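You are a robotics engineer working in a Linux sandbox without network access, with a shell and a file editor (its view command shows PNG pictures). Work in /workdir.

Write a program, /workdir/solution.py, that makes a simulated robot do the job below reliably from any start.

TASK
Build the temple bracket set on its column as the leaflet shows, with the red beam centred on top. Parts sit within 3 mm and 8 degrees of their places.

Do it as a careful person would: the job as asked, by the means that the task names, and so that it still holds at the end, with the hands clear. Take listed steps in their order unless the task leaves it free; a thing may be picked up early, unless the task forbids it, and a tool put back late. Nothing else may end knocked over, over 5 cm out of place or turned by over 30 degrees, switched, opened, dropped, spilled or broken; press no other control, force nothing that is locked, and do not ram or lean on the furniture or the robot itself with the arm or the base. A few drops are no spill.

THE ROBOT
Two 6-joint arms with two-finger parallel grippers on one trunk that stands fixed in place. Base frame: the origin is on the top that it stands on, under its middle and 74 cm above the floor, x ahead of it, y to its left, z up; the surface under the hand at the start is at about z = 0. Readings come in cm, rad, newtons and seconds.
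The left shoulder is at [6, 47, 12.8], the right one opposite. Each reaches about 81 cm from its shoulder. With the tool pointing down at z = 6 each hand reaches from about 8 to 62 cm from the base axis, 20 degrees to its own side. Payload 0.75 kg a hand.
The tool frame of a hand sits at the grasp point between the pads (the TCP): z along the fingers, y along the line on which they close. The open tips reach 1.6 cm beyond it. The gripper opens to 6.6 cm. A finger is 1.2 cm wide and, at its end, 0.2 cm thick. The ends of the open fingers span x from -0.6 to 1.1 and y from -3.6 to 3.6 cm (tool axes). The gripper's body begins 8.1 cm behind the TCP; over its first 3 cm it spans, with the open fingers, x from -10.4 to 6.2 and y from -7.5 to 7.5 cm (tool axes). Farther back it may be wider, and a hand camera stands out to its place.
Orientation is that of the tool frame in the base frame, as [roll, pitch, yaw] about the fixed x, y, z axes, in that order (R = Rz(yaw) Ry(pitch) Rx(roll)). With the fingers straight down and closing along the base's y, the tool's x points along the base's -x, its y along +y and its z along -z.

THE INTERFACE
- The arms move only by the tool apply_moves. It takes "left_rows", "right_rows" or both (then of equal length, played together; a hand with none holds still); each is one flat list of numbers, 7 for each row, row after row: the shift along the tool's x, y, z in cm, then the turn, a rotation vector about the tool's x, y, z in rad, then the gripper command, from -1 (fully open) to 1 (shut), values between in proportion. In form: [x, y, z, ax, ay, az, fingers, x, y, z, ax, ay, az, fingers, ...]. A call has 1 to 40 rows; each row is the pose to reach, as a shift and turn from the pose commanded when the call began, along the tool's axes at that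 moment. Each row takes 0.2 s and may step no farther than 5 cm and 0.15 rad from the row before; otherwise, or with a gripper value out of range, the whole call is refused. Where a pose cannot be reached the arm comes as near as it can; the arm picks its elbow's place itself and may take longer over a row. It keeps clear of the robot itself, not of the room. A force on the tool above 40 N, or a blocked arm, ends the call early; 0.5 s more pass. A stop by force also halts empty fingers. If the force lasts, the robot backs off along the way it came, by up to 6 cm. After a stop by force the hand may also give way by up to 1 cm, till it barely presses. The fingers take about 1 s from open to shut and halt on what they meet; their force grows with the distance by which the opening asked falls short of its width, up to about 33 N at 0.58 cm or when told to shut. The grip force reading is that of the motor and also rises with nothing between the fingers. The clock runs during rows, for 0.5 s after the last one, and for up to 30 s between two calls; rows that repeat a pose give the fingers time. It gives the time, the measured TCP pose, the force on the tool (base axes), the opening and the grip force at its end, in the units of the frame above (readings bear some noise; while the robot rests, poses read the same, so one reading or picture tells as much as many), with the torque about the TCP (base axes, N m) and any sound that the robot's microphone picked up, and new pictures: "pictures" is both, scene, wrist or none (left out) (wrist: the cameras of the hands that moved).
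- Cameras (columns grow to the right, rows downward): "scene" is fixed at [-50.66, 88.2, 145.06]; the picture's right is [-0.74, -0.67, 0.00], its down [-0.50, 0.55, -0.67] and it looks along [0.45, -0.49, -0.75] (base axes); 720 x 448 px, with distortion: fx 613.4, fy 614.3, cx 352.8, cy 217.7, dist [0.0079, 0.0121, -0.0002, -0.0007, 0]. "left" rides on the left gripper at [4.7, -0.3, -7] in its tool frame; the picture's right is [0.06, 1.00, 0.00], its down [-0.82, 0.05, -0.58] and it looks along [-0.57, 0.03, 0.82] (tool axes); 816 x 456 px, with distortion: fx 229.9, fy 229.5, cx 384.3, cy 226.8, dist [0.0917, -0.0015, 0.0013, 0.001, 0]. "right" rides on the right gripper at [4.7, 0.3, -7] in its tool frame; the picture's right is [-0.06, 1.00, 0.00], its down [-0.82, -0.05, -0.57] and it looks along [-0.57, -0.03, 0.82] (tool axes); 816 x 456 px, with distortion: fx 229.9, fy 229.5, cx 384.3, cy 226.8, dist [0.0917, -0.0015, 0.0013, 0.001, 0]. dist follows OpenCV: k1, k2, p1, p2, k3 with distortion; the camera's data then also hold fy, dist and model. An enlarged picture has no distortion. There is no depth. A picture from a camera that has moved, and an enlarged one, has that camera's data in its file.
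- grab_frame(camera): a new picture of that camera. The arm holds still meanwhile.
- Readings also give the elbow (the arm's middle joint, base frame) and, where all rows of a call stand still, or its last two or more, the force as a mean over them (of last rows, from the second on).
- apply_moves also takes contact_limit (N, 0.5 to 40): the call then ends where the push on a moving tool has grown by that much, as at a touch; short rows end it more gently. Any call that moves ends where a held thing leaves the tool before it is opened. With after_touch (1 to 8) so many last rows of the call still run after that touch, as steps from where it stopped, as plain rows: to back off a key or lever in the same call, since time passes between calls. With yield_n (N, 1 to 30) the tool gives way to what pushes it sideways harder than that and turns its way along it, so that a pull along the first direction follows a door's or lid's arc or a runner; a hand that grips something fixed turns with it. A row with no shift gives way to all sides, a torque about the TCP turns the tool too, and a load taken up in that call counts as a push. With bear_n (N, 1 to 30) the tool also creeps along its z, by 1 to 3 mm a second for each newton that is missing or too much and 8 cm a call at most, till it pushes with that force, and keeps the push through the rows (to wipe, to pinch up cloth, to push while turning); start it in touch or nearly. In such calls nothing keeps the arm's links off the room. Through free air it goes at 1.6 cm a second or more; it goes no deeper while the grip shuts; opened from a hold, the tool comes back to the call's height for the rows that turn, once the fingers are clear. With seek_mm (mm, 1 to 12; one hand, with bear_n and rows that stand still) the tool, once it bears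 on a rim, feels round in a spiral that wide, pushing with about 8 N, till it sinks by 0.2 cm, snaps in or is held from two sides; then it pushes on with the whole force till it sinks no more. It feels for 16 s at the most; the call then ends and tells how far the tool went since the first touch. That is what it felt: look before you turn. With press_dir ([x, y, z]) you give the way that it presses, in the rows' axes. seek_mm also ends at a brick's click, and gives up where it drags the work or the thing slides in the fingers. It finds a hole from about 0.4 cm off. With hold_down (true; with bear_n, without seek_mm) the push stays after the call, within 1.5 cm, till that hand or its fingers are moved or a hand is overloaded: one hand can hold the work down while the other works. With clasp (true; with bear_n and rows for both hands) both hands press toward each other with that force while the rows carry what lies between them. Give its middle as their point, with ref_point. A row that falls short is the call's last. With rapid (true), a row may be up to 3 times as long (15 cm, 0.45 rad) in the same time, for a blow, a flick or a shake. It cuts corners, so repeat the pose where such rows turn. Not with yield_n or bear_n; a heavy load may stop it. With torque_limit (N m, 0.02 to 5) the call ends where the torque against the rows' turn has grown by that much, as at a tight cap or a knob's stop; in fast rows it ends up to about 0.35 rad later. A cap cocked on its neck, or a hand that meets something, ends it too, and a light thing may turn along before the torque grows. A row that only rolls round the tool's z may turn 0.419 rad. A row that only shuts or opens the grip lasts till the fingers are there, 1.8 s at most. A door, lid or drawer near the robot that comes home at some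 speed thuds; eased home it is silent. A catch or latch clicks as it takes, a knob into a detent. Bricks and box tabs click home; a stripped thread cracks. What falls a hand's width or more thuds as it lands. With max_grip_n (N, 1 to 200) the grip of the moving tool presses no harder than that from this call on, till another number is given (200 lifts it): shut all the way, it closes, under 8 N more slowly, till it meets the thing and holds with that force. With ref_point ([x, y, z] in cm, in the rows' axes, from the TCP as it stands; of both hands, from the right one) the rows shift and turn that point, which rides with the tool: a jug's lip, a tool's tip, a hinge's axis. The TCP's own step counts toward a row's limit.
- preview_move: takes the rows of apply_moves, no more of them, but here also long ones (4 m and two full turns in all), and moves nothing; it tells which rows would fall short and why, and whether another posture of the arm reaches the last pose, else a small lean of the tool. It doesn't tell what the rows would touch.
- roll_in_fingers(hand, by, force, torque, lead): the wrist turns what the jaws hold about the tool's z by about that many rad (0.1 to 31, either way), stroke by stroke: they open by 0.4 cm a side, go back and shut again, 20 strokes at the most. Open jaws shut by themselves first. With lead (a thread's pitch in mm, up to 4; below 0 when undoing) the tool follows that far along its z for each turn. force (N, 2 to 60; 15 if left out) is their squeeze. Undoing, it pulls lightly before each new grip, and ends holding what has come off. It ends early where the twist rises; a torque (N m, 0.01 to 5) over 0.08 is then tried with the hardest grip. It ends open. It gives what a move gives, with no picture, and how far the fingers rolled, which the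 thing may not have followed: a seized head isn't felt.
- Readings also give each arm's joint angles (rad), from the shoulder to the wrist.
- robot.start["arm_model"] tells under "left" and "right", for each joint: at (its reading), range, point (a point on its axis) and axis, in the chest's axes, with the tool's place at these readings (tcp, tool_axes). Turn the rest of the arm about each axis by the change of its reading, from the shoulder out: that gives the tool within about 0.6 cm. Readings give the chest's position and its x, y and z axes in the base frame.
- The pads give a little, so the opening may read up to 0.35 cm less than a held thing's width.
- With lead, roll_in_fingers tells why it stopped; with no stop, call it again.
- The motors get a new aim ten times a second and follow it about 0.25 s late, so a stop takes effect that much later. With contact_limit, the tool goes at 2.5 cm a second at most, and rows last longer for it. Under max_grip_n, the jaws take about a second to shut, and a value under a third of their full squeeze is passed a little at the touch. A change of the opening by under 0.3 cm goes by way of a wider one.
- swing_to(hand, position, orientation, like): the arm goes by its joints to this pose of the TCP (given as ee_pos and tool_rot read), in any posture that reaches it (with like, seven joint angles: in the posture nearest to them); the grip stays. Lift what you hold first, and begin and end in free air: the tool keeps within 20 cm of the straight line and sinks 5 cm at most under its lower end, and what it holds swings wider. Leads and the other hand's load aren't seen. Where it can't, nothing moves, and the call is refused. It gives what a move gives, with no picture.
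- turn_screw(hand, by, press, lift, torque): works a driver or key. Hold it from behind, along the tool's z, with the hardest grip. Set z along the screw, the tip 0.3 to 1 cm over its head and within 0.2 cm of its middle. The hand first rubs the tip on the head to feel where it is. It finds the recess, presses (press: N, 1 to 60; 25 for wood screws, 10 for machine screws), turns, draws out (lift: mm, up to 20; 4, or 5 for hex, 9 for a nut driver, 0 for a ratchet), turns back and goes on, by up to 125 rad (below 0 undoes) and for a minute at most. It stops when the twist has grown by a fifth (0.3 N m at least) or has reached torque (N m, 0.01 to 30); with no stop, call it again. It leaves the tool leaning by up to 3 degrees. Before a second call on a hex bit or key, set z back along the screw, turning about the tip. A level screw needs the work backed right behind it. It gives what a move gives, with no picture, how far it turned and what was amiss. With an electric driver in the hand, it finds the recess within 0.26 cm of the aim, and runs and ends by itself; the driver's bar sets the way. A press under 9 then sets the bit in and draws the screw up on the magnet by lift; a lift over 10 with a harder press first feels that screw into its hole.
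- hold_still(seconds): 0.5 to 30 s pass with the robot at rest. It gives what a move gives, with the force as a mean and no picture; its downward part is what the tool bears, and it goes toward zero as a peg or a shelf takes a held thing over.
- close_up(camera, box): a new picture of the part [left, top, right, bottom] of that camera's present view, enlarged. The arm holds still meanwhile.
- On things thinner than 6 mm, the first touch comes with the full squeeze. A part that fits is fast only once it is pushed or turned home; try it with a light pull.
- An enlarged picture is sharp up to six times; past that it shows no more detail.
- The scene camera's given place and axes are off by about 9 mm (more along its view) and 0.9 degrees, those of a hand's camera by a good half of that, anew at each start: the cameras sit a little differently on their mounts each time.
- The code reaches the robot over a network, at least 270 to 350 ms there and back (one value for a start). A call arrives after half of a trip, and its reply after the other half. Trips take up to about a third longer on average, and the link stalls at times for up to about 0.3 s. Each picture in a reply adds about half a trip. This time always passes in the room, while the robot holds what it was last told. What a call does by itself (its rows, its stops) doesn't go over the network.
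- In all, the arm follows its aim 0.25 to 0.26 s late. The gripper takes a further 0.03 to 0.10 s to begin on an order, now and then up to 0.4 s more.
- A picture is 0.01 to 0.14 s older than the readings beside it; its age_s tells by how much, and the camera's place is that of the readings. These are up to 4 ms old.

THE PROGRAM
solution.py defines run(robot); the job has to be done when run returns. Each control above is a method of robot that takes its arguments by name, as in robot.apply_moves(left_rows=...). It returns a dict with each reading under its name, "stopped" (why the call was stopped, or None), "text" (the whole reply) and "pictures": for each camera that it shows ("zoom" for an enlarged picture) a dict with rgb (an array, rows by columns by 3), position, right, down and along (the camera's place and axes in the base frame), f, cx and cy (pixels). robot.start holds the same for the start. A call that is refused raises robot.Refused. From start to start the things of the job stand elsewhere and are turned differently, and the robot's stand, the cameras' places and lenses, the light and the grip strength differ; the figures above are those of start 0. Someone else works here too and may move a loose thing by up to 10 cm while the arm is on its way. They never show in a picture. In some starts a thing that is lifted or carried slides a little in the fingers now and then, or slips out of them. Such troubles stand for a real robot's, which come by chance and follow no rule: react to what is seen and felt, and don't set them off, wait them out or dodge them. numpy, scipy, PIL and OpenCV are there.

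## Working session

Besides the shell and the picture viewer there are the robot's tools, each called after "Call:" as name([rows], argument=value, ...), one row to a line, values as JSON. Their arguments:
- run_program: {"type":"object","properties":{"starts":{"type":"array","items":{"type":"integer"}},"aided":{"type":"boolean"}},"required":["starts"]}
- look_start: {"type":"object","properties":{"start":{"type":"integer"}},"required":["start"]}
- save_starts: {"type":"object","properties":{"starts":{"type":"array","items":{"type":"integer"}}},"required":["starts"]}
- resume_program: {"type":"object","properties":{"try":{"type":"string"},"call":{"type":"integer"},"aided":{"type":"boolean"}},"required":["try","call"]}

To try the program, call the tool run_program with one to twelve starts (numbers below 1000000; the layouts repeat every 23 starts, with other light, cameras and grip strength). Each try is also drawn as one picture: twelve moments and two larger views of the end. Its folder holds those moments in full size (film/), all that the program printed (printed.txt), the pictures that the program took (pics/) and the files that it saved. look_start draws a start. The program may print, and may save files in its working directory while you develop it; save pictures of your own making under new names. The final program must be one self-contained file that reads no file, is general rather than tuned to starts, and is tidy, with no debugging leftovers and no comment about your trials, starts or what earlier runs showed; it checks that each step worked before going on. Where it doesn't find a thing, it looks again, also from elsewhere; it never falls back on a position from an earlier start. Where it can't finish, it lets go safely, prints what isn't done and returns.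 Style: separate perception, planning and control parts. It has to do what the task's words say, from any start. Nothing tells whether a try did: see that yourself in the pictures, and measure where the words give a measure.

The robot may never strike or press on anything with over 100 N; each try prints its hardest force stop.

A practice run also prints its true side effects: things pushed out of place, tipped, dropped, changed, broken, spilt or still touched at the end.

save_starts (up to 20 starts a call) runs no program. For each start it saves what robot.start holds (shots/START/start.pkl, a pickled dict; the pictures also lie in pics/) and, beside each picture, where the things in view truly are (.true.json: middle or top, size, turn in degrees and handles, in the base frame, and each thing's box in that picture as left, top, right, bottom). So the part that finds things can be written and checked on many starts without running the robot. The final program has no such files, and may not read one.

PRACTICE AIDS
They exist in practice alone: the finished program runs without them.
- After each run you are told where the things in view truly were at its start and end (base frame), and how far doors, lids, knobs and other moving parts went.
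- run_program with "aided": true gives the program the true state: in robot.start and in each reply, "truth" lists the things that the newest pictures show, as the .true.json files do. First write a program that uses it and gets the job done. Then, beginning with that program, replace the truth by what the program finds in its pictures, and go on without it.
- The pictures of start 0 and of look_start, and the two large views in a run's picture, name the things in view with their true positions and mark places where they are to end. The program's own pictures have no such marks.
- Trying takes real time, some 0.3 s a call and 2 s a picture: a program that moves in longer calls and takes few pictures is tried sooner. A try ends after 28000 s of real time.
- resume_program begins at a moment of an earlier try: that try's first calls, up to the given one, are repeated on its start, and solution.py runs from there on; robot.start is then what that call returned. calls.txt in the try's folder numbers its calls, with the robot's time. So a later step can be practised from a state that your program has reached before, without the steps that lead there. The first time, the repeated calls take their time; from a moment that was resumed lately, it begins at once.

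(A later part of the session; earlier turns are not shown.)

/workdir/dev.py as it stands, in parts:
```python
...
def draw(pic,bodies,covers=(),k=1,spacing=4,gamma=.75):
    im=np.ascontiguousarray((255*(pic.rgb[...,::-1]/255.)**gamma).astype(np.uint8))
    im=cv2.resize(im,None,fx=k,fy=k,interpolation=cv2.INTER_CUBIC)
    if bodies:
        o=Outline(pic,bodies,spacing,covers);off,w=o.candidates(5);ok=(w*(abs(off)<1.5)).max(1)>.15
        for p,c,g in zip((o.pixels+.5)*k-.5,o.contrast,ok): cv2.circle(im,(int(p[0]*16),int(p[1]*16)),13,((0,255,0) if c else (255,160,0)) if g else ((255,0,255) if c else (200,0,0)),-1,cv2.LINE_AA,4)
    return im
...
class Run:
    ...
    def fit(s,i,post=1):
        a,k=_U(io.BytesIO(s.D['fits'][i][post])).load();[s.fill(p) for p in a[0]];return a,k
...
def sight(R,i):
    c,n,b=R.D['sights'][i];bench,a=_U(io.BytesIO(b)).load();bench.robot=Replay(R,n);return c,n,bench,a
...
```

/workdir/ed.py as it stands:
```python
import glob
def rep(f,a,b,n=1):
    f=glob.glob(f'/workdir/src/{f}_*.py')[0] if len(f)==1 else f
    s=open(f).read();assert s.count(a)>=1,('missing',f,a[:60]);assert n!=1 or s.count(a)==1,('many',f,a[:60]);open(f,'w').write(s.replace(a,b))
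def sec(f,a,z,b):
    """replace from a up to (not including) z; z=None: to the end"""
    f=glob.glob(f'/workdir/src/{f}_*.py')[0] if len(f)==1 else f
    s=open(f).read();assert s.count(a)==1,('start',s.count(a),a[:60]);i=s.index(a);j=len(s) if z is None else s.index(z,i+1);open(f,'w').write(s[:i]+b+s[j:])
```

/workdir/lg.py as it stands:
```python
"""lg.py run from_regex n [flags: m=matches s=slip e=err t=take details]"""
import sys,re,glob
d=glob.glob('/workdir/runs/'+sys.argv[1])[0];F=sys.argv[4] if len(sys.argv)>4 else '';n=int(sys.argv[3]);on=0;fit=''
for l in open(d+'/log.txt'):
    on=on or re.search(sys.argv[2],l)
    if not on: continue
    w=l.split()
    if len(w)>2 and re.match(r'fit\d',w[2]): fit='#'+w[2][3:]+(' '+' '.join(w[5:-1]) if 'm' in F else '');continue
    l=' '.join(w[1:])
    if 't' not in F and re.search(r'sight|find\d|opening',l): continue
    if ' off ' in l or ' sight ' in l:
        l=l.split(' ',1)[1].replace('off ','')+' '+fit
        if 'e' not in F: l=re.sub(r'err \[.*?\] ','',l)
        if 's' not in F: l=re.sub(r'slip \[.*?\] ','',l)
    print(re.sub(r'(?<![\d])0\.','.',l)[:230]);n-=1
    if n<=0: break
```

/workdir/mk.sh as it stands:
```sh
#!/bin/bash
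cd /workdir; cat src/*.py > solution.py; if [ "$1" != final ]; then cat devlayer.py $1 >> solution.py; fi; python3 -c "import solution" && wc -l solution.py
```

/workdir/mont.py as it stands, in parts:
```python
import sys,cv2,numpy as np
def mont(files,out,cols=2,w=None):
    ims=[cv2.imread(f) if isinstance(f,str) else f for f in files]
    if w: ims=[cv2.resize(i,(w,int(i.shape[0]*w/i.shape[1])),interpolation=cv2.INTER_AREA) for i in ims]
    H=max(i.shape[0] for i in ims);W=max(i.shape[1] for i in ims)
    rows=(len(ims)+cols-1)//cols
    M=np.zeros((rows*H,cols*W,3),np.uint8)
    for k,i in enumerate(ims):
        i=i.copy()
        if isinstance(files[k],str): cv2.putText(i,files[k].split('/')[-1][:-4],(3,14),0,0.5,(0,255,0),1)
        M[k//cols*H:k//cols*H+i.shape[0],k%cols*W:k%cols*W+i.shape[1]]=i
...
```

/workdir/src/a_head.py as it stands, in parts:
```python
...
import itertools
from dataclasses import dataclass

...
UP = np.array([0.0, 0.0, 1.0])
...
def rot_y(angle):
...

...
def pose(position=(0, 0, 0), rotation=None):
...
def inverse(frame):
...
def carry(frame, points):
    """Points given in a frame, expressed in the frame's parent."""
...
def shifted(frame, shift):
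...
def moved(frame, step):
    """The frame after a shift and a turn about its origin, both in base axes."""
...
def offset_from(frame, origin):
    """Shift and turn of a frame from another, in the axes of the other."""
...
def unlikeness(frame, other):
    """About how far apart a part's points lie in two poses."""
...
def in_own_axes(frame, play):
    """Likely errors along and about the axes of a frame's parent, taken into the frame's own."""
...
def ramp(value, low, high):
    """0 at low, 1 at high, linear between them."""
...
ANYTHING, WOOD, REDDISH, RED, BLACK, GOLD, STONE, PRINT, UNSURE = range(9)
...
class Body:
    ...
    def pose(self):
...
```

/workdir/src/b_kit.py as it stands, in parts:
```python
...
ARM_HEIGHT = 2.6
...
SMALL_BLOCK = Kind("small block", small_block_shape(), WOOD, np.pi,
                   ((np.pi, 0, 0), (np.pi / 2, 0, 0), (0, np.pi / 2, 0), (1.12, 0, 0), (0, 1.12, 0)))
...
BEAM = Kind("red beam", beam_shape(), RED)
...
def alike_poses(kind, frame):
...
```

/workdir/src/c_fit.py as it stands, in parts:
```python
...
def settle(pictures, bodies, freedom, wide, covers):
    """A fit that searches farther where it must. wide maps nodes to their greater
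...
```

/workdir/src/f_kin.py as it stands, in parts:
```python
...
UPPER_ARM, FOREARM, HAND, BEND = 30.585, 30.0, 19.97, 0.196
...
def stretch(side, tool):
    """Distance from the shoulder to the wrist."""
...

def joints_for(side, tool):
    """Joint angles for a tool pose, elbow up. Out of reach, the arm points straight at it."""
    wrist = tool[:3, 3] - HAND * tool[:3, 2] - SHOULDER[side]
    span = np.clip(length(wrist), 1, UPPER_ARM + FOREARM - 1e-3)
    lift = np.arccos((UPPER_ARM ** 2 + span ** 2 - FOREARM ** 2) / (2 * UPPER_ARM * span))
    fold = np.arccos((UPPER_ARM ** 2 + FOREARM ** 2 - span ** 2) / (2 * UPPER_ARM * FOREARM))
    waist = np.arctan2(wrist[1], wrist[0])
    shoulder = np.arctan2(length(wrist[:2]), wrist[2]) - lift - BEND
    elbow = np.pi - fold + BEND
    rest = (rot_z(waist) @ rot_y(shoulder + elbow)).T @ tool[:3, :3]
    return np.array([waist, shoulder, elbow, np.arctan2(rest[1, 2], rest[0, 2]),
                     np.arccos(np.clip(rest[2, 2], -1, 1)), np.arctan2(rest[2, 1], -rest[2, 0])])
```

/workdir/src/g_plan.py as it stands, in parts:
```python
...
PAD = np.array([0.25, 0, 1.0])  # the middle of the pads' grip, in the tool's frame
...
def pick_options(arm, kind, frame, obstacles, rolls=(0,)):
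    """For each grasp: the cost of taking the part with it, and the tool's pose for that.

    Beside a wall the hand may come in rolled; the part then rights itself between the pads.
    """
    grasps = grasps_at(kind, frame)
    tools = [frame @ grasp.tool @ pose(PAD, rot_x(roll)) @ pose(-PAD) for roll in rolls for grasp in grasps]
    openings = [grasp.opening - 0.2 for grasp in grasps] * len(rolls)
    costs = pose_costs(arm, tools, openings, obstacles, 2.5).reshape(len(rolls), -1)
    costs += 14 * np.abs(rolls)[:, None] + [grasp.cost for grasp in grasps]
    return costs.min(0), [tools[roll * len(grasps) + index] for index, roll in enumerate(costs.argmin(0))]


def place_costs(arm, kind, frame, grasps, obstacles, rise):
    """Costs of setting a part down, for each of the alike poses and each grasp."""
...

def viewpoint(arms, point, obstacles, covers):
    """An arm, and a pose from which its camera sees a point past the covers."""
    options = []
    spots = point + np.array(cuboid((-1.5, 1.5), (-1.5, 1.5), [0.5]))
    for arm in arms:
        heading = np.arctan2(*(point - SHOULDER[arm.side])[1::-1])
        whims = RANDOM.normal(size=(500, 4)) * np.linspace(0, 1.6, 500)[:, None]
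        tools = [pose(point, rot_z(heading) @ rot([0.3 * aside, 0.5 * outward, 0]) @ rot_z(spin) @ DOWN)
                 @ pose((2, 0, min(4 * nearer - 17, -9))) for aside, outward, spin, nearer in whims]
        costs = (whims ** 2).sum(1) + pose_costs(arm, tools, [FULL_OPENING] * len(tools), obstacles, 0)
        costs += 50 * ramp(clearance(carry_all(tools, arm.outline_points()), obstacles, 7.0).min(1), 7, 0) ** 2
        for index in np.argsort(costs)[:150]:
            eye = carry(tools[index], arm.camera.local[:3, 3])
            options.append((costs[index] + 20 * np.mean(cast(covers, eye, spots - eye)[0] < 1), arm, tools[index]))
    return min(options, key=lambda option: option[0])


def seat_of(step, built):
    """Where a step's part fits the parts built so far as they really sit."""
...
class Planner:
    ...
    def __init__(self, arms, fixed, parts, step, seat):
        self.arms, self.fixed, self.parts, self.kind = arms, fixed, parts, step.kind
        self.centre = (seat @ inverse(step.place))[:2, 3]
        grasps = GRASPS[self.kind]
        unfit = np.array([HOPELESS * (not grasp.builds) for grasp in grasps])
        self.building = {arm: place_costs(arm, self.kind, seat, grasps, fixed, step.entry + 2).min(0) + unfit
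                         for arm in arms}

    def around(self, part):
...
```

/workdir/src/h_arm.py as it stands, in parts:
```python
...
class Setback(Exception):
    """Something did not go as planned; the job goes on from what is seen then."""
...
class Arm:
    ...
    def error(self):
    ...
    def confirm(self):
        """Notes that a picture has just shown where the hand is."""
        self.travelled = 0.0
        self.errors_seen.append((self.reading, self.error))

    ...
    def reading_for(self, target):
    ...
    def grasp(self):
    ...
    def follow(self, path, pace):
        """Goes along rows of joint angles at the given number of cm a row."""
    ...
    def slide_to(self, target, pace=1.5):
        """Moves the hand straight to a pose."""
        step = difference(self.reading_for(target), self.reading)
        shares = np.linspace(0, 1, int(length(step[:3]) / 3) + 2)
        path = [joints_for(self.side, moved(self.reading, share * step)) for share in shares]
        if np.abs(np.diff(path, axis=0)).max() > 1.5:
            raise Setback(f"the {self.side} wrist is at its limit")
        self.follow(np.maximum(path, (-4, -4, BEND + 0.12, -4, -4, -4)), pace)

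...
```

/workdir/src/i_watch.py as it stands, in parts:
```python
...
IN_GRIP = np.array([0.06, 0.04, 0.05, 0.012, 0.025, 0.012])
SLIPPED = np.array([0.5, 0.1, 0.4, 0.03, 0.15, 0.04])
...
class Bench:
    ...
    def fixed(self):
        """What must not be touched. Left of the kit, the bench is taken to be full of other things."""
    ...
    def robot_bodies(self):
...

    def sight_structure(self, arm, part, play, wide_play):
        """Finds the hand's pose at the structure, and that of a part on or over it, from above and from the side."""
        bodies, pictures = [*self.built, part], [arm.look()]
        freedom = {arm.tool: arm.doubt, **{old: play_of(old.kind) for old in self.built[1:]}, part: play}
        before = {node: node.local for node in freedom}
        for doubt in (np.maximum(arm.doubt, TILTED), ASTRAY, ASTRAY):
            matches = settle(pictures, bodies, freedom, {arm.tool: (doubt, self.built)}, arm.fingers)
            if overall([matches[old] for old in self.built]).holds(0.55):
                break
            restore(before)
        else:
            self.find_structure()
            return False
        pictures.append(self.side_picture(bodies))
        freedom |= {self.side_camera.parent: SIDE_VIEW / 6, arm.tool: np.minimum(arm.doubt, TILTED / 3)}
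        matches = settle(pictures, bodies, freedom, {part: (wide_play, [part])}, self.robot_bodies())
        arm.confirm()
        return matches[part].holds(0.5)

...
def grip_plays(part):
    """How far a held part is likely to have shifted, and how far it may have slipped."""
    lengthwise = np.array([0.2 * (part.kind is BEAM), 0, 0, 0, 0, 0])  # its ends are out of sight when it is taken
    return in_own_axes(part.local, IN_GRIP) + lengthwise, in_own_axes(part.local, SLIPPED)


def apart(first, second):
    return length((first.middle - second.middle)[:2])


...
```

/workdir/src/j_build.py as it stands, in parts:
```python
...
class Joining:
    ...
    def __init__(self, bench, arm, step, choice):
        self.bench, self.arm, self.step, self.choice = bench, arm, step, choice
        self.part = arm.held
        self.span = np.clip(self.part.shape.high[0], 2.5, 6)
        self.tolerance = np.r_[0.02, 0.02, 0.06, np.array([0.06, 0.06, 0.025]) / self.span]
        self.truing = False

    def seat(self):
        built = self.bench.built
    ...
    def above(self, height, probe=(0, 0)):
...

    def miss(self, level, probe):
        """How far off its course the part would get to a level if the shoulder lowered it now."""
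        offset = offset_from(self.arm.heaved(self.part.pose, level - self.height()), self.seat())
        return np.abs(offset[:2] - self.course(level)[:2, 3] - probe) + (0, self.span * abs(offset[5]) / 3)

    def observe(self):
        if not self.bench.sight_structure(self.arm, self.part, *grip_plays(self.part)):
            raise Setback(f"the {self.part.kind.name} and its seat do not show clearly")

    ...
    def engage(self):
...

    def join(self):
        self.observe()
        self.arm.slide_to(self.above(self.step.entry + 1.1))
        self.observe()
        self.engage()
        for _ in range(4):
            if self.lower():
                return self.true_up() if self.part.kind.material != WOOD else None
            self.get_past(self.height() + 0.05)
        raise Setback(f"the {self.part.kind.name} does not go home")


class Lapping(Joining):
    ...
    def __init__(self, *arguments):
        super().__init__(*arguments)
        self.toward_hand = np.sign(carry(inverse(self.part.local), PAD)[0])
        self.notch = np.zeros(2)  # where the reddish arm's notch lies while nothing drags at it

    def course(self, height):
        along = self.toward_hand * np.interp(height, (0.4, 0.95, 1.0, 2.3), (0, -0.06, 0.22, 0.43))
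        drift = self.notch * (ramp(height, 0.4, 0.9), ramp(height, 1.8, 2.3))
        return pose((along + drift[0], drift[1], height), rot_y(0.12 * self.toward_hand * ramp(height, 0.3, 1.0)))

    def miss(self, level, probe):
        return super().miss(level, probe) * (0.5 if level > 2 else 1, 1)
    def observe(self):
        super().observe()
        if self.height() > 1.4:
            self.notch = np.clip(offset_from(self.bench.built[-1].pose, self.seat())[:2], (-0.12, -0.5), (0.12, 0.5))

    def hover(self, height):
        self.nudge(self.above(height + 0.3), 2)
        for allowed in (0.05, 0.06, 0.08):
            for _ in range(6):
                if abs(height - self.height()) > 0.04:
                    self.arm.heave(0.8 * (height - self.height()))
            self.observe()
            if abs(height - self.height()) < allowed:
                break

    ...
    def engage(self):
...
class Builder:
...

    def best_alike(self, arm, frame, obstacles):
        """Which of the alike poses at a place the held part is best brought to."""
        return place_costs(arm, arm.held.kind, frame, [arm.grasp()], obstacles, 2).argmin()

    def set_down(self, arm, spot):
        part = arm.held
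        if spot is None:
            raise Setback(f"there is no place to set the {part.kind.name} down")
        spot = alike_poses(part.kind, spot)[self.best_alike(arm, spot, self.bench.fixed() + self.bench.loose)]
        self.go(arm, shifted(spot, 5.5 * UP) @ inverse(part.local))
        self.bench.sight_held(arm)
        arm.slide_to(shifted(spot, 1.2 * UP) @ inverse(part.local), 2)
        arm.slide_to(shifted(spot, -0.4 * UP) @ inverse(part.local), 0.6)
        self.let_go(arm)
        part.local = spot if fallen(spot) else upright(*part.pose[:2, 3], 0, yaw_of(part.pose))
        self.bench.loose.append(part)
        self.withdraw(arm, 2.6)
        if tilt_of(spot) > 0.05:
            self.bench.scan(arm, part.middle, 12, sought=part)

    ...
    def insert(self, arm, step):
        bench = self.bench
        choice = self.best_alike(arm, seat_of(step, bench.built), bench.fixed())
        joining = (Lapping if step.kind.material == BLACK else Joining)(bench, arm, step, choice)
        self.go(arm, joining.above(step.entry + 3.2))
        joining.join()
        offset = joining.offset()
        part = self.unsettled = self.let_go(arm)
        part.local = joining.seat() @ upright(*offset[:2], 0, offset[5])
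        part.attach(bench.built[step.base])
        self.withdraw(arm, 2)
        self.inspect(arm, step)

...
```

View /workdir/v/a.png

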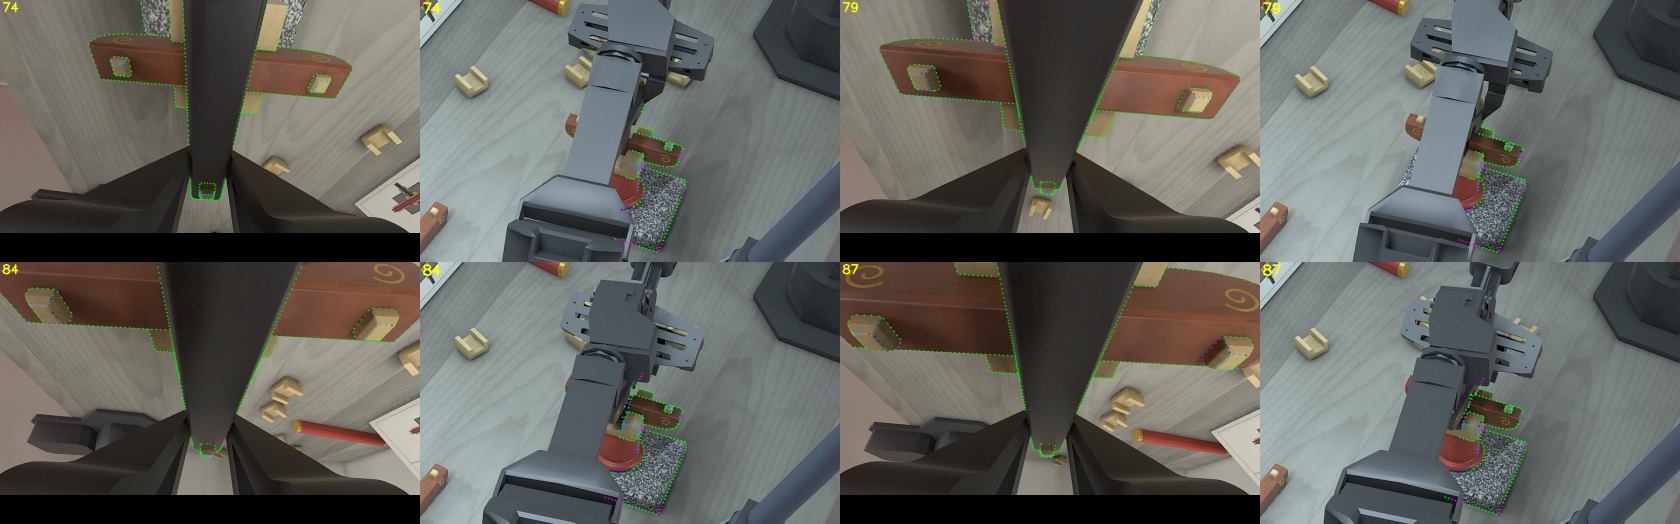

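```bash
cd /workdir && cat > t_err.py <<'E'
import re,glob,sys,numpy as np
np.set_printoptions(precision=2,suppress=True,linewidth=170)
V=lambda s:np.array(s.replace('|',' ').split(),float)
J=[]
for pre in sys.argv[1:]:
  for d in sorted(glob.glob(f'runs/{pre}_*')):
    cur=None
    for l in open(d+'/log.txt'):
        if 'INSERT' in l: cur=dict(run=d[5:],step=int(l.split()[3]),E=[],O=[],lap=None);J.append(cur)
        elif 'TAKE' in l or 'SETDOWN' in l: cur=None
        elif cur and ' off ' in l and 'slip' in l:
            o,e,s=re.findall(r'\[(.*?)\]',l);cur['E'].append(V(e));cur['O'].append(V(o))
        elif cur and 'DIP 1.20 True' in l: cur['lap']=len(cur['O'])-1
J=[j for j in J if len(j['E'])>3]
D=np.concatenate([np.array(j['E'][2:])-j['E'][1] for j in J])
print(len(J),'rms',D.std(0),'99%',np.percentile(abs(D),99,axis=0))
for st in range(1,14):
    D=np.concatenate([np.array(j['E'][2:])-j['E'][1] for j in J if j['step']==st]);print(st,len(D),'mean',D.mean(0),'90%',np.percentile(abs(D),90,axis=0))
for j in J:
    D=np.array(j['E'][2:])-j['E'][1];p,r=np.linalg.norm(D[:,:3],axis=1).max(),np.linalg.norm(D[:,3:],axis=1).max()
    if p>.55 or r>2: print(j['run'],j['step'],len(D),'%.2f %.1f'%(p,r))
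for st in (3,9):
    print(st,'along after dip',np.array([j['O'][j['lap']][0]*np.sign(j['O'][j['lap']][4]) for j in J if j['step']==st and j['lap']]))
    print(st,'along at end',np.array([j['O'][-1][0]*np.sign(j['O'][j['lap']][4]) for j in J if j['step']==st and j['lap']]))
E
python3 t_err.py 026 027 028 029 035 036 037
```

```text
383 rms [0.13 0.27 0.15 1.96 0.32 0.27] 99% [0.8  0.35 0.43 2.08 1.18 1.1 ]
1 138 mean [ 0.01  0.01  0.04 -0.05 -0.02 -0.02] 90% [0.08 0.08 0.12 0.2  0.2  0.2 ]
2 175 mean [ 0.01  0.01  0.01 -0.    0.03  0.03] 90% [0.07 0.06 0.12 0.2  0.26 0.2 ]
3 284 mean [-0.02 -0.13 -0.04  1.01 -0.   -0.08] 90% [0.1  0.09 0.14 0.3  0.4  0.57]
4 98 mean [ 0.02  0.    0.06 -0.01  0.01  0.04] 90% [0.09 0.07 0.14 0.2  0.23 0.3 ]
5 89 mean [ 0.01 -0.    0.03 -0.02  0.03 -0.02] 90% [0.06 0.06 0.11 0.2  0.3  0.2 ]
6 91 mean [ 0.01 -0.01  0.03  0.02  0.07 -0.03] 90% [0.09 0.07 0.13 0.1  0.3  0.2 ]
7 110 mean [0.03 0.02 0.02 0.04 0.06 0.06] 90% [0.13 0.08 0.13 0.6  0.4  0.3 ]
8 150 mean [ 0.    0.01  0.01 -0.04  0.01  0.02] 90% [0.09 0.06 0.1  0.21 0.2  0.2 ]
9 266 mean [ 0.01 -0.    0.03 -0.02 -0.01  0.  ] 90% [0.07 0.06 0.13 0.3  0.3  0.4 ]
10 105 mean [ 0.01 -0.02  0.01  0.   -0.01 -0.02] 90% [0.07 0.07 0.08 0.2  0.2  0.2 ]
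11 146 mean [-0.23 -0.02  0.09 -0.06 -0.1   0.15] 90% [0.86 0.08 0.27 0.9  1.05 0.6 ]
12 109 mean [ 0.    0.03  0.05 -0.31 -0.06 -0.01] 90% [0.09 0.14 0.17 1.42 0.4  0.6 ]
13 155 mean [ 0.01 -0.    0.01  0.04  0.01 -0.03] 90% [0.07 0.07 0.1  0.26 0.3  0.26]
026_start35 12 11 0.41 3.1
035_start147 11 47 1.53 4.7
036_start178 12 12 0.46 2.0
037_start149 3 19 5.58 38.2
3 along after dip [-0.09 -0.1  -0.08 -0.09 -0.05 -0.08  0.01 -0.08 -0.09 -0.06 -0.08 -0.12 -0.06 -0.09 -0.1  -0.12 -0.08 -0.07 -0.12 -0.01 -0.08 -0.09 -0.13 -0.1  -0.06 -0.09 -0.07  0.24
 -0.03 -0.09 -0.07]
3 along at end [ 0.04  0.02 -0.07  0.02  0.05 -0.   -0.01 -0.01 -0.01 -0.04 -0.02  0.01 -0.04 -0.02 -0.05 -0.09 -0.02 -0.03  0.   -0.01 -0.   -0.05 -0.03 -0.02  0.08  0.06 -0.03  0.29
  0.   -0.07 -0.07]
9 along after dip [-0.07 -0.03 -0.14 -0.11 -0.14 -0.08 -0.06 -0.12 -0.08 -0.03 -0.03 -0.1  -0.16 -0.1  -0.07 -0.14 -0.04 -0.2  -0.09 -0.13 -0.06 -0.16 -0.09 -0.01 -0.2  -0.15 -0.1  -0.07
 -0.15]
9 along at end [ 0.01  0.07  0.    0.02  0.02 -0.02  0.11  0.04  0.04 -0.03  0.03  0.03 -0.01  0.03 -0.    0.13 -0.03 -0.05  0.01  0.    0.    0.08 -0.06  0.   -0.05 -0.03  0.02  0.05
 -0.  ]
```

```bash
cd /workdir && ls exp; python3 lg.py 035_start147 'INSERT 11' 24 e | cut -c1-120; python3 lg.py 036_start178 'INSERT 12' 20 e | cut -c1-120;  python3 lg.py 037_start111 'INSERT 12' 12 em | cut -c1-220; python3 lg.py 037_start173 'INSERT 12' 8 em | cut -c1-220; sed -n 1,13p src/c_fit.py
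```

```text
base.py
blocked.py
drops.py
e1.py
e10.py
e2.py
e3.py
e4.py
e5.py
e6.py
e7.py
e8.py
e9.py
ear.py
prev.py
prev2.py
short.py
stop3.py
c624 INSERT 11 right
[-.27 -.47 3.07|-.4 .5 -1.2] err [.27 -.54 -.37|-.3 .9 -1.1] #337
[-.09 -.04 1.44|-.4 .7 -.2] err [.23 -.56 -.34|-.3 1.2 -1.0] #340
c630 LINEUP .60 (0, 0)
[-.25 -.04 .69|-1.7 2.3 .0] err [.14 -.60 -.27|-.4 1.7 -.8] #343
[-.15 -.10 .74|-1.2 1.6 -.6] err [.09 -.58 -.23|-.4 2.0 -.9] #346
[-.24 -.05 .82|-1.3 1.9 -.2] err [-.11 -.60 -.31|-.6 2.7 -1.0] #351
[.08 .01 .88|-1.1 .9 -.1] err [-.10 -.59 -.30|-.6 2.6 -.8] #356
[.03 -.03 .93|-.5 .6 -.2] err [-.07 -.59 -.26|-.7 2.5 -.7] #359
[-.09 .02 .17|-.9 .7 -.5] err [-.07 -.57 -.28|-.5 2.0 -.8] #364
[-.32 -.02 .96|-.4 .8 -.4] err [-.21 -.57 -.21|-.6 2.4 -.8] #367
c668 DIP .60 False
c668 LINEUP .60 (0, 0)
[-.02 -.04 .97|-.0 -.7 -.4] err [-.25 -.58 -.27|-.7 2.4 -.8] #370
[-.16 .03 .39|-.4 -.9 -.2] err [-.25 -.59 -.21|-.6 1.7 -.8] #375
[-.00 .04 .51|-.0 -.8 -.2] err [-.22 -.61 -.27|-.5 1.7 -.9] #378
c683 DIP .60 False
c683 LINEUP .60 (0, 0)
[-.32 -.05 .88|-.6 -.1 .1] err [-.38 -.65 -.27|-.7 2.2 -.9] #381
[.09 .13 .90|-.5 -1.3 .2] err [-.40 -.65 -.37|-.8 1.9 -.8] #384
[-.01 -.02 1.10|-.4 -1.4 -.2] err [-.37 -.65 -.27|-.9 2.0 -.8] #387
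[-.05 .03 .56|-.8 -1.5 -.1] err [-.37 -.61 -.16|-.8 1.4 -.9] #392
[-.16 .04 .61|-.7 -1.0 -.2] err [-.47 -.63 -.16|-.8 1.7 -.9] #395
c711 DIP .60 False
c735 INSERT 12 right
[-.23 -.25 4.11|-14.5 3.8 .7] err [-.18 .87 -.09|-4.0 -1.8 3.1] #415
[-.13 .06 1.62|-1.2 .3 .9] err [-.24 .84 .07|-5.2 -1.6 3.9] #420
c741 LINEUP .60 (0, 0)
[-.15 -.08 .94|-1.2 .4 -.5] err [-.16 .94 .24|-5.4 -1.5 4.0] #425
[-.09 -.08 .88|-1.6 -.1 .2] err [-.12 .99 .26|-6.0 -1.6 4.2] #430
[-.13 -.06 .92|-.8 -.1 .3] err [-.19 1.01 .25|-6.4 -1.0 4.5] #435
[.00 .04 .85|-.0 -.5 .8] err [-.15 1.08 .17|-6.3 -1.5 4.8] #440
[.03 .02 .41|-1.1 -.8 -.3] err [-.13 1.10 .25|-6.8 -1.5 4.7] #443
[-.04 .05 1.02|-.1 -.9 .7] err [-.13 1.16 .26|-6.7 -1.7 4.9] #446
c774 DIP .60 False
c774 LINEUP .60 (0, 0)
[.01 .14 1.41|10.2 -1.2 -1.8] err [-.16 1.19 .35|-7.0 -1.4 4.8] #453
[.10 -.08 .76|1.4 -1.7 -.2] err [-.14 1.24 .24|-6.6 -1.9 4.4] #458
[.00 -.14 1.01|.8 -1.2 .0] err [-.17 1.17 .29|-6.2 -2.0 4.4] #463
[.01 -.12 .88|.8 -1.3 .1] err [-.17 1.11 .21|-6.0 -2.3 4.3] #468
[-.02 .02 1.00|1.4 -1.4 -.1] err [-.15 1.10 .23|-5.8 -2.4 4.0] #473
[-.06 .01 .08|.6 -1.3 .1] err [-.19 1.04 .18|-5.6 -2.6 4.1] #478
c808 DIP .60 True
[-.06 .02 .00|-.6 .7 .3] err [-.36 1.06 .29|-5.0 -3.1 3.0] #483
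c675 INSERT 12 right
[-.16 -.07 3.69|-3.1 -3.4 .2] err [.32 -.25 -.19|2.7 -.2 1.7] #374 237 c 184:.79 lb 31:.84 sra 25:.96 sba 25:.93 sb 36:.80 sb 33:.91 sb 29:.92 sb 27:.97 lra 133:.81 lba 101:.92 sb 79:.93 sb 45:.98 sb 138:.50
c678 SETBACK the small block and its seat do not show clearly
c679 INSERT 12 right
[-.20 -.13 3.57|-3.4 1.8 2.4] err [.25 -.19 -.10|2.1 -.2 1.6] #379 239 c 180:.83 lb 43:.67 sra 25:.96 sba 39:.76 sb 36:.90 sb 26:.97 sb 29:.92 sb 27:.97 lra 132:.76 lba 102:.93 sb 67:.94 sb 45:.98 sb 132:.67
[-.00 -.04 1.41|-.4 1.9 .6] err [.22 -.17 -.15|2.4 -.3 1.4] #384 241 c 184:.84 lb 50:.71 sra 32:.73 sba 39:.95 sb 40:.86 sb 22:.96 sb 29:.96 sb 32:.74 lra 142:.76 lba 96:.96 sb 61:.92 sb 45:.98 sb 114:.71
c685 LINEUP .60 (0, 0)
[-.00 -.24 .84|-5.2 .0 -.3] err [.26 -.24 -.13|2.4 -.4 1.2] #389 243 c 196:.80 lb 49:.82 sra 25:.96 sba 42:.93 sb 36:.79 sb 22:1.00 sb 29:.92 sb 35:.66 lra 136:.76 lba 97:.94 sb 61:.90 sb 45:.95 sb 149:.77
[-.01 -.10 .99|-7.5 -.3 -2.7] err [.27 -.20 -.18|2.3 -.4 1.4] #396 245 c 199:.84 lb 41:.69 sra 25:.96 sba 27:.91 sb 41:.83 sb 25:.97 sb 29:.92 sb 29:.82 lra 130:.72 lba 95:.91 sb 62:.93 sb 45:.98 sb 126:.84
[-.10 -.04 .97|-1.7 -.6 .0] err [.29 -.22 -.15|2.6 -.5 1.3] #401 247 c 209:.79 lb 38:.69 sra 30:.91 sba 25:1.00 sb 42:.86 sb 26:.94 sb 29:.92 sb 33:.90 lra 126:.70 lba 100:.80 sb 60:.92 sb 45:.98 sb 119:.93
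[-.13 -.05 .97|-1.4 -.3 .1] err [.28 -.24 -.17|2.6 -.4 1.3] #406 249 c 209:.81 lb 38:.69 sra 31:.76 sba 30:1.00 sb 48:.78 sb 25:.97 sb 29:.92 sb 34:.86 lra 129:.69 lba 100:.81 sb 59:.92 sb 45:.93 sb 122:.87
[.00 .02 .85|-1.0 -.3 -.3] err [.28 -.23 -.20|2.5 -.4 1.1] #411 251 c 209:.84 lb 38:.69 sra 29:.82 sba 26:.96 sb 45:.74 sb 25:.97 sb 29:.92 sb 33:.84 lra 129:.71 lba 98:.82 sb 60:.91 sb 45:.98 sb 123:.94
c592 INSERT 12 right
[-.37 .12 3.19|-5.4 4.7 3.0] err [.03 .16 -.40|.1 .9 1.8] #314 221 c 154:.88 lb 32:.80 sra 31:.95 sba 26:.89 sb 37:.93 sb 33:.70 sb 29:.93 sb 63:.91 lra 179:.98 lba 79:.96 sb 46:.92 sb 47:.89 sb 116:.41
c595 SETBACK the small block and its seat do not show clearly
c596 INSERT 12 right
[-.07 -.12 3.49|-4.6 -2.8 1.7] err [-.04 .08 -.46|.2 .6 2.0] #319 223 c 148:.94 lb 32:.80 sra 32:.92 sba 26:.93 sb 37:.95 sb 33:.62 sb 29:.93 sb 56:.84 lra 197:.95 lba 79:.96 sb 46:.94 sb 48:.90 sb 113:.55
[-.06 -.25 1.60|-9.7 1.3 -5.3] err [-.05 .12 -.32|.2 .8 1.6] #324 225 c 158:.89 lb 32:.80 sra 31:.97 sba 26:.93 sb 37:.95 sb 37:.65 sb 29:.93 sb 67:.89 lra 165:.95 lba 79:.97 sb 46:.94 sb 48:.92 sb 150:.84
c602 LINEUP .60 (0, 0)
[.10 -.11 .92|-1.6 -2.0 .3] err [-.03 .08 -.28|.2 .4 1.6] #331 227 c 155:.89 lb 32:.80 sra 32:.97 sba 26:.89 sb 37:.92 sb 35:.69 sb 29:.96 sb 126:.80 lra 133:.99 lba 79:.97 sb 46:.94 sb 48:.94 sb 153:.83
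# ======================================================================
# Perception: fitting shapes to the edges in a picture
# ======================================================================

# Each material's log(red / green) and log(green / blue), less those of grey things.
TINT = np.array([(0, 0), (0.13, 0.3), (0.45, 0.2), (0.85, 0.12), (-0.02, -0.05), (0.2, 0.7)] + 3 * [(0, 0)])
BLOOM = 0.3  # pixels by which a material may seem to spread over its neighbours

# A fit's rounds: first and last window (in likely errors), least window (in pixels),
# thinning of the samples, and the weight of one sample.
ROUNDS = [(1, 0.1, 1.5, 2, 0.15), (0.2, 0.02, 1, 1.5, 0.3), (0.04, 0.005, 0.7, 1, 0.5)]
```

```bash
cd /workdir && cat show.py; cat > /tmp/a.py <<'E'
import sys;sys.path.insert(0,'/workdir')
from dev import *
ims=[]
for run,fs in [('036_start178',(415,420,453)),('037_start111',(374,396,401)),('037_start173',(314,324,331))]:
    R=Run(run)
    for f in fs:
        a,k=R.fit(f);im=draw(a[0][0],a[1],a[3]);h,w=im.shape[:2];im=cv2.resize(im[h//4:,w//4:3*w//4],None,fx=1.35,fy=1.35);cv2.putText(im,f'{run} {f}',(5,20),0,.6,(0,255,255),2);ims.append(im)
cv2.imwrite('/workdir/v/a.png',np.vstack([np.hstack(ims[i:i+3]) for i in (0,3,6)]))
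E
python3 /tmp/a.py; for r in 036_start178 037_start111 037_start173; do grep TAKE runs/$r/log.txt | tail -2 | head -1; done
```

```text
"""show.py run [cols width] items: N = fit after, -N = fit before, fN = find, pN = picture"""
from dev import *
R=Run(sys.argv[1]);ims=[]
for x in sys.argv[4:]:
    n=len(ims)
    if x[0]=='f': a,k,r=R.find(int(x[1:]));ims.append(draw(a[0],distinct(dict(r),.55)))
    elif x[0]=='p': ims.append(cv2.imread(R.files[int(x[1:])]))
    else:
        a,k=R.fit(abs(int(x)),x[0]!='-');ims+=[draw(p,a[1],a[3] if len(a)>3 else (),spacing=6) for p in a[0]]
    for im in ims[n:]: cv2.putText(im,x,(4,22),0,.8,(0,255,255),2)
mont(ims,'v/a.png',int(sys.argv[2]),int(sys.argv[3]) or None)
 933.0 c718 TAKE right sb [ 11.  -32.4  -0. ] tilt 0 cost 16.6 lean -20 roll 19 at [0.  0.  1.6] spot None
 895.2 c658 TAKE right sb [ 21.8 -53.4   0. ] tilt 0 cost 9.1 lean 0 roll 19 at [0.  0.  1.6] spot None
 691.2 c576 TAKE right sb [ 20.9 -52.7   0. ] tilt 0 cost 12.3 lean -20 roll 19 at [0.  0.  1.6] spot None
```

View /workdir/v/a.png

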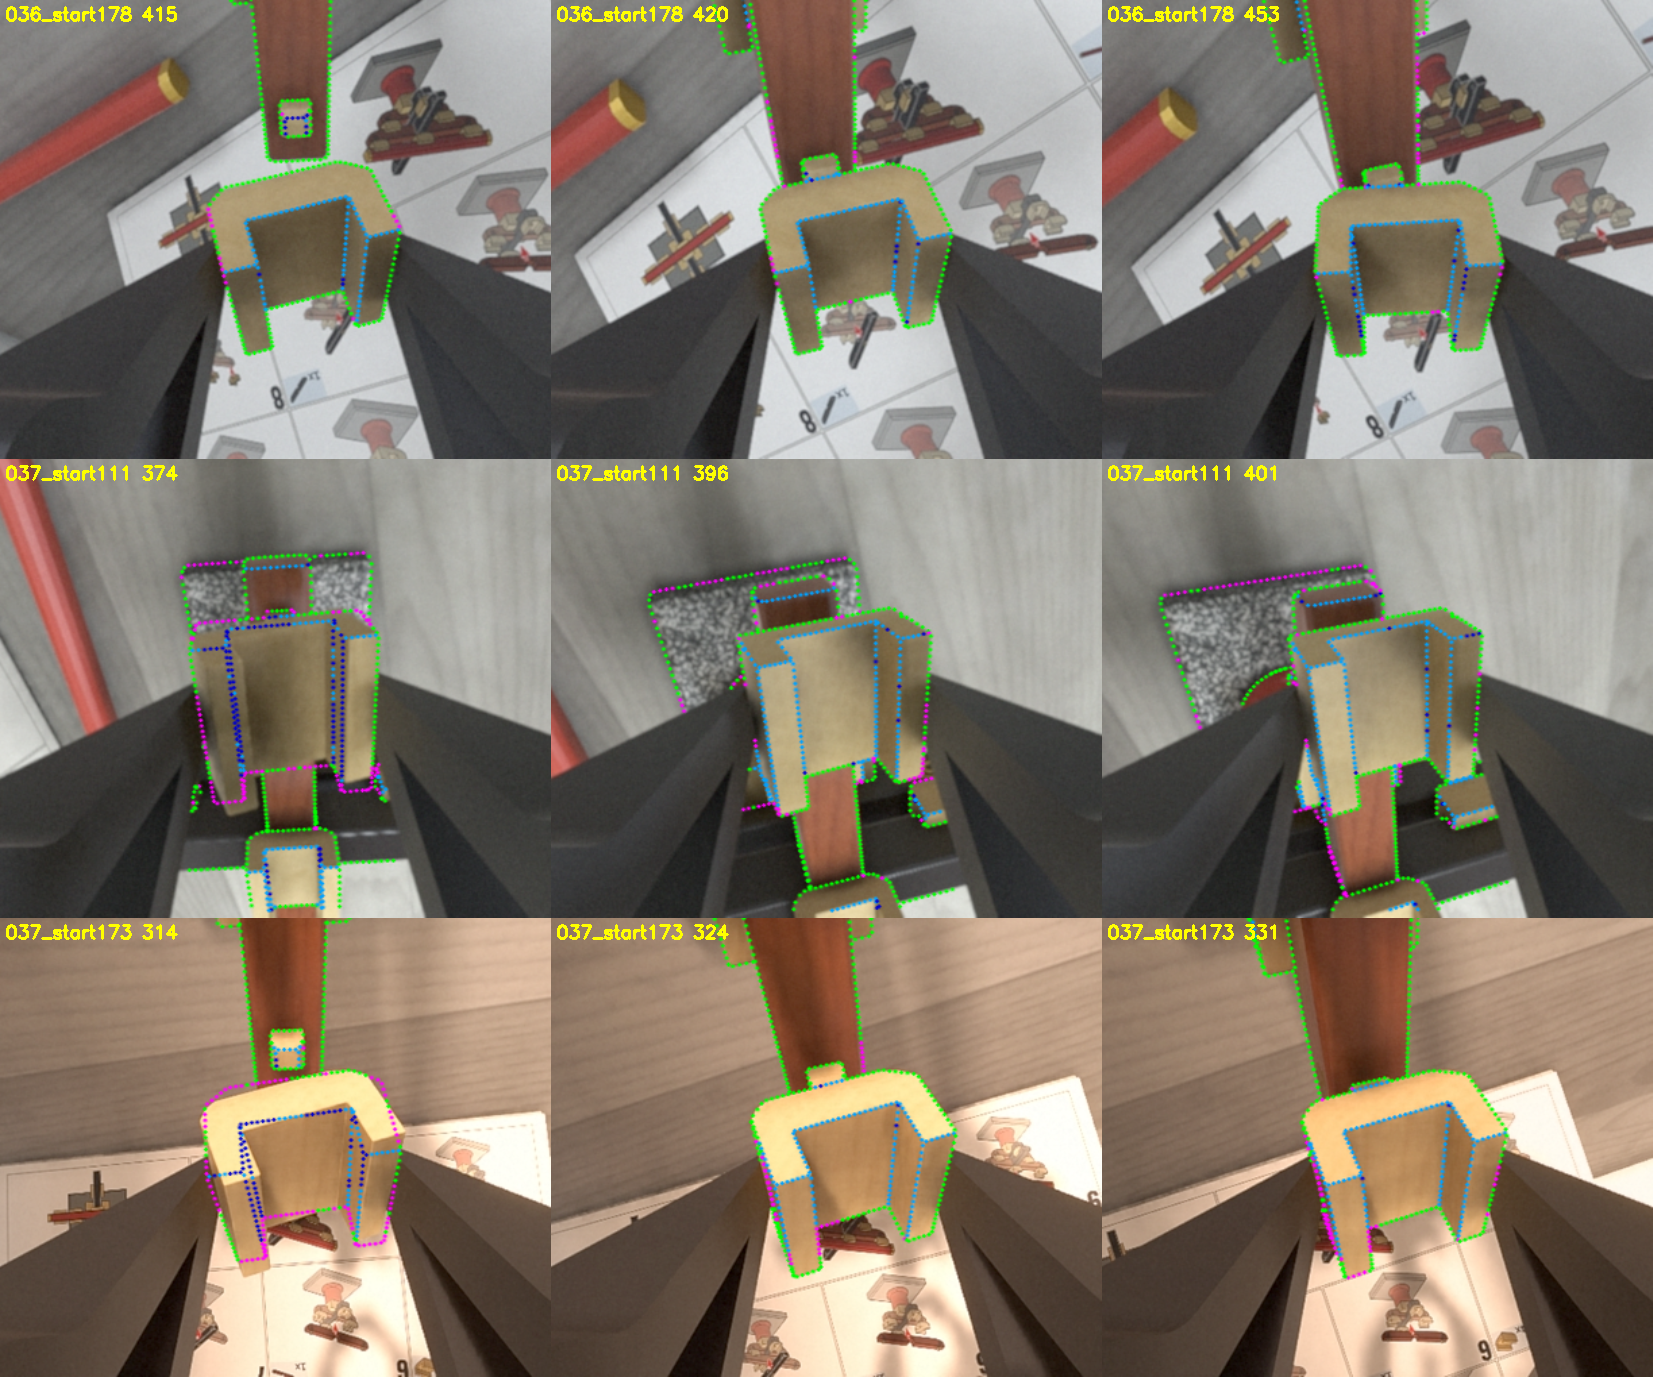

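```bash
cd /workdir && cp -r src bak/10 && cat > /tmp/e.py <<'E'
import sys;sys.path.insert(0,'/workdir')
from ed import *
rep('a','from dataclasses import dataclass','from dataclasses import dataclass, replace')
# planning
rep('g','''def viewpoint(''','''def hand_end(grasp):
    """Toward which end of a long part the hand holds it: 1 or -1."""
    return np.sign(carry(grasp.tool, PAD)[0])


def lap_course(end, height):
    """A black arm's pose over its seat on the way in: shifted and tilted toward the end in the hand."""
    along = np.interp(height, (0.4, 0.95, 1.0, 2.3), (0, -0.06, 0.22, 0.43))
    return pose((end * along, 0, height), rot_y(0.12 * end * ramp(height, 0.3, 1.0)))


def building_costs(arm, step, seat, grasps, obstacles, headroom):
    """Costs of building a part in, for each of the alike poses and each grasp."""
    costs = place_costs(arm, step.kind, seat, grasps, obstacles, step.entry + headroom)
    if step.kind.material == BLACK:
        entering = [replace(grasp, tool=lap_course(hand_end(grasp), step.entry) @ grasp.tool) for grasp in grasps]
        costs = np.maximum(costs, place_costs(arm, step.kind, seat, entering, obstacles, headroom))
    return costs


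def viewpoint(''')
rep('g','''        self.building = {arm: place_costs(arm, self.kind, seat, grasps, fixed, step.entry + 2).min(0) + unfit
                         for arm in arms}
''','''        self.building = {arm: building_costs(arm, step, seat, grasps, fixed, 2).min(0) + unfit for arm in arms}
''')
rep('g','Beside a wall the hand may come in rolled; the part then rights itself between the pads.','Beside a wall the hand may come in rolled; the part then mostly rights itself between the pads.')
# kinematics
rep('f','''def joints_for(side, tool):
    """Joint angles for a tool pose, elbow up. Out of reach, the arm points straight at it."""''','''def joints_for(side, tool, longest=UPPER_ARM + FOREARM - 1e-3):
    """Joint angles for a tool pose, elbow up. Beyond its longest stretch, the arm stops short of it."""''')
rep('f','1, UPPER_ARM + FOREARM - 1e-3)\n','1, longest)\n')
rep('h','''        path = [joints_for(self.side, moved(self.reading, share * step)) for share in shares]
''','''        path = [joints_for(self.side, moved(self.reading, share * step), 60.3) for share in shares]
''')
rep('h','self.follow(np.maximum(path, (-4, -4, BEND + 0.12, -4, -4, -4)), pace)','self.follow(path, pace)')
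# watching
rep('i','''    def sight_structure(self, arm, part, play, wide_play):
        """Finds the hand's pose at the structure, and that of a part on or over it, from above and from the side."""
''','''    def sight_structure(self, arm, part, play, wide_play, free_error=None):
        """Finds the hand's pose at the structure, and that of a part on or over it, from above and from the side.

        Parts that follow the hand would pass for a change of its error, were it not held to the free error.
        """
''')
rep('i','''        matches = settle(pictures, bodies, freedom, {part: (wide_play, [part])}, self.robot_bodies())
''','''        arm.tool.expected = None if free_error is None else moved(arm.reading, free_error)
        matches = settle(pictures, bodies, freedom, {part: (wide_play, [part])}, self.robot_bodies())
''')
rep('h','''        self.travelled = 0.0
        self.errors_seen''','''        self.travelled, self.tool.expected = 0.0, None
        self.errors_seen''')
sec('i','    lengthwise = np.array([0.2 * (part.kind is BEAM)','def apart(','''    lengthwise = np.array([0.2 * (part.kind is BEAM), 0, 0, 0, 0, 0])  # its ends are out of sight when it is taken
    wedged = np.array([0, 0, 0, 0.1 * (part.kind is SMALL_BLOCK), 0, 0])
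    return in_own_axes(part.local, IN_GRIP) + lengthwise, in_own_axes(part.local, SLIPPED + wedged)


''')
# joining
rep('j','''        self.truing = False
''','''        self.truing = False
        self.free_error = None  # the hand's error before the part has touched anything
''')
rep('j','*grip_plays(self.part)):','*grip_plays(self.part), self.free_error):')
rep('j','''    def join(self):
        self.observe()
        self.arm.slide_to(self.above(self.step.entry + 1.1))
        self.observe()
        self.engage()
''','''    def approach(self):
        arm, height = self.arm, self.step.entry + 1.1
        self.observe()
        for _ in range(3):
            if stretch(arm.side, arm.reading_for(self.above(self.step.entry))) > 59.9:
                raise Setback(f"the {arm.side} arm cannot reach the seat with this grip")
            arm.slide_to(self.above(height))
            self.observe()
            if unlikeness(arm.tool.pose, self.above(height)) < 0.9:
                break
        self.free_error = arm.error

    def join(self):
        self.approach()
        self.engage()
''')
rep('j','self.toward_hand = np.sign(carry(inverse(self.part.local), PAD)[0])','self.toward_hand = hand_end(self.arm.grasp())')
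sec('j','        along = self.toward_hand * np.interp(','    def miss(self, level, probe):\n        return super','''        drift = self.notch * (ramp(height, 0.4, 0.9), ramp(height, 1.8, 2.3))
        return shifted(lap_course(self.toward_hand, height), (*drift, 0))

''')
sec('j','''        if self.height() > 1.4:
''','    def hover(','''        reddish = self.bench.built[-1].pose
        along, _, depth = carry(inverse(self.part.pose) @ reddish, ARM_HEIGHT / 2 * UP)
        if self.height() > 1.4:
            self.notch = np.clip(offset_from(reddish, self.seat())[:2], (-0.12, -0.5), (0.12, 0.5))
        elif depth > 0.3:  # the notches have met, which tells where the part lies in the fingers
            self.part.local = self.part.expected = self.part.local @ pose((along - np.clip(along, -0.08, 0.08), 0, 0))

''')
sec('j','    def best_alike(','    def set_down(','')
rep('j','''        spot = alike_poses(part.kind, spot)[self.best_alike(arm, spot, self.bench.fixed() + self.bench.loose)]
''','''        costs = place_costs(arm, part.kind, spot, [arm.grasp()], self.bench.fixed() + self.bench.loose, 2)
        spot = alike_poses(part.kind, spot)[costs.argmin()]
''')
rep('j','''        choice = self.best_alike(arm, seat_of(step, bench.built), bench.fixed())
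''','''        choice = building_costs(arm, step, seat_of(step, bench.built), [arm.grasp()], bench.fixed(), 1).argmin()
''')
E
python3 /tmp/e.py; cat t_plan.py; export OMP_NUM_THREADS=1 OPENBLAS_NUM_THREADS=1; ./mk.sh; python3 t_mock.py 0 15 11
```

```text
from dev import *
R=pickle.load(open('rooms.pkl','rb'))
class Fake:
    def __init__(s,n): s.start=pickle.load(open(f'shots/{n}/start.pkl','rb'))
def bg(t,o=4.5): return clearance(carry(t,np.r_[finger_points(o),HAND_POINTS]),BERTHS).min()
Arm.refuses=lambda s,t,o:bg(t,o)<-.4
def desc(m):
    g=m.grasp.tool;lean=np.degrees(np.arcsin(g[2,0]));roll=np.degrees(length(difference(m.tool,g)[3:]))
    return '%s%s%.0f'%(m.arm.side[0].upper(),'>' if m.spot is not None else ':',m.cost)+('/%.0f'%lean if abs(lean)>1 else '')+('r%.0f'%roll if roll>1 else '')+('b%.1f'%bg(m.part.pose@m.tool) if bg(m.part.pose@m.tool)<1 else '')+('EAR' if m.grasp.width<1 else '')+('e' if m.part.kind is SMALL_BLOCK and abs(g[0,1])>.5 else '')
for s in map(int,sys.argv[1:]):
    arms=[Arm(Fake(s),side) for side in SIDES];P=true_parts(s);built=[P[0]];loose=P[1:];assert P[0].kind is COLUMN
    w,b,l=R[s];w=w.copy();w[1,3]=min(w[1,3],-59)
    half=22;stand=Body(Shape([Solid([(back,y,z) for back,z in[(0,0),(16,26.5),(19.5,0)] for y in(-half,half)])]),l)
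    fixed=[TABLE,MAST,*BASES,Body(block((0,30),(-150,150),(-1,150)),w),stand,Body(block((0,30),(-150,150),(-1,150)),pose((l[0,3]+19.5,0,0)))]
    fixed.append(Body(CLUTTER,pose((0,max([10]+[carry(p.pose,p.shape.corners)[:,1].max() for p in loose]),0))))
    o=[];t=time.process_time()
    for step in STEPS[1:]:
        seat=seat_of(step,built)
        for k in range(3):
            m=Planner(arms,fixed+built,loose,step,seat).plan([p for p in loose if p.kind is step.kind],0)
            o.append(desc(m))
            if m.spot is None: break
            m.part.local=m.spot
        loose.remove(m.part);m.part.local=seat;built.append(m.part);o.append('|')
    print(s,'%.0fs'%(time.process_time()-t),' '.join(o),flush=True)
2535 solution.py
0 built 14 calls 329 9s
15 built 14 calls 344 10s
11 built 14 calls 311 10s
```

```bash
cd /workdir && cat > /tmp/a.py <<'E'
import sys;sys.path.insert(0,'/workdir')
from dev import *
# 1: relative along/depth in logged laps; 2: stretch at entry in logged joins
import re
rows=[];S=[]
for d in sorted(glob.glob('/workdir/runs/03[567]_*')):
    R=Run(os.path.basename(d));prev=None
    for i in range(len(R.D['sights'])):
        c,n,b,a=sight(R,i);arm,part=a[:2]
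        if arm.held and part.kind.material==BLACK:
            al,_,dep=carry(inverse(part.pose)@b.built[-1].pose,1.3*UP);s=hand_end(arm.grasp())
            if dep>.3: rows.append((len(b.built),al*s,dep))
        if arm.held: S.append((stretch(arm.side,arm.reading),d[-8:],len(b.built),c))
rows=np.array(rows)
for st in(3,9):
    r=rows[rows[:,0]==st];print(st,len(r),np.percentile(r[:,1],[2,10,50,90,98]))
print(sorted({(s[1],s[2]):round(s[0],1) for s in sorted(S) if s[0]>59.3}.items()))
E
python3 /tmp/a.py
```

```text
3 73 [-0.31 -0.11  0.    0.1   0.16]
9 67 [-0.22 -0.14 -0.02  0.11  0.14]
[(('start124', 11), np.float64(59.5)), (('start126', 3), np.float64(60.3)), (('start147', 11), np.float64(59.8)), (('start149', 3), np.float64(60.4)), (('start178', 3), np.float64(59.6)), (('start192', 11), np.float64(59.5))]
```

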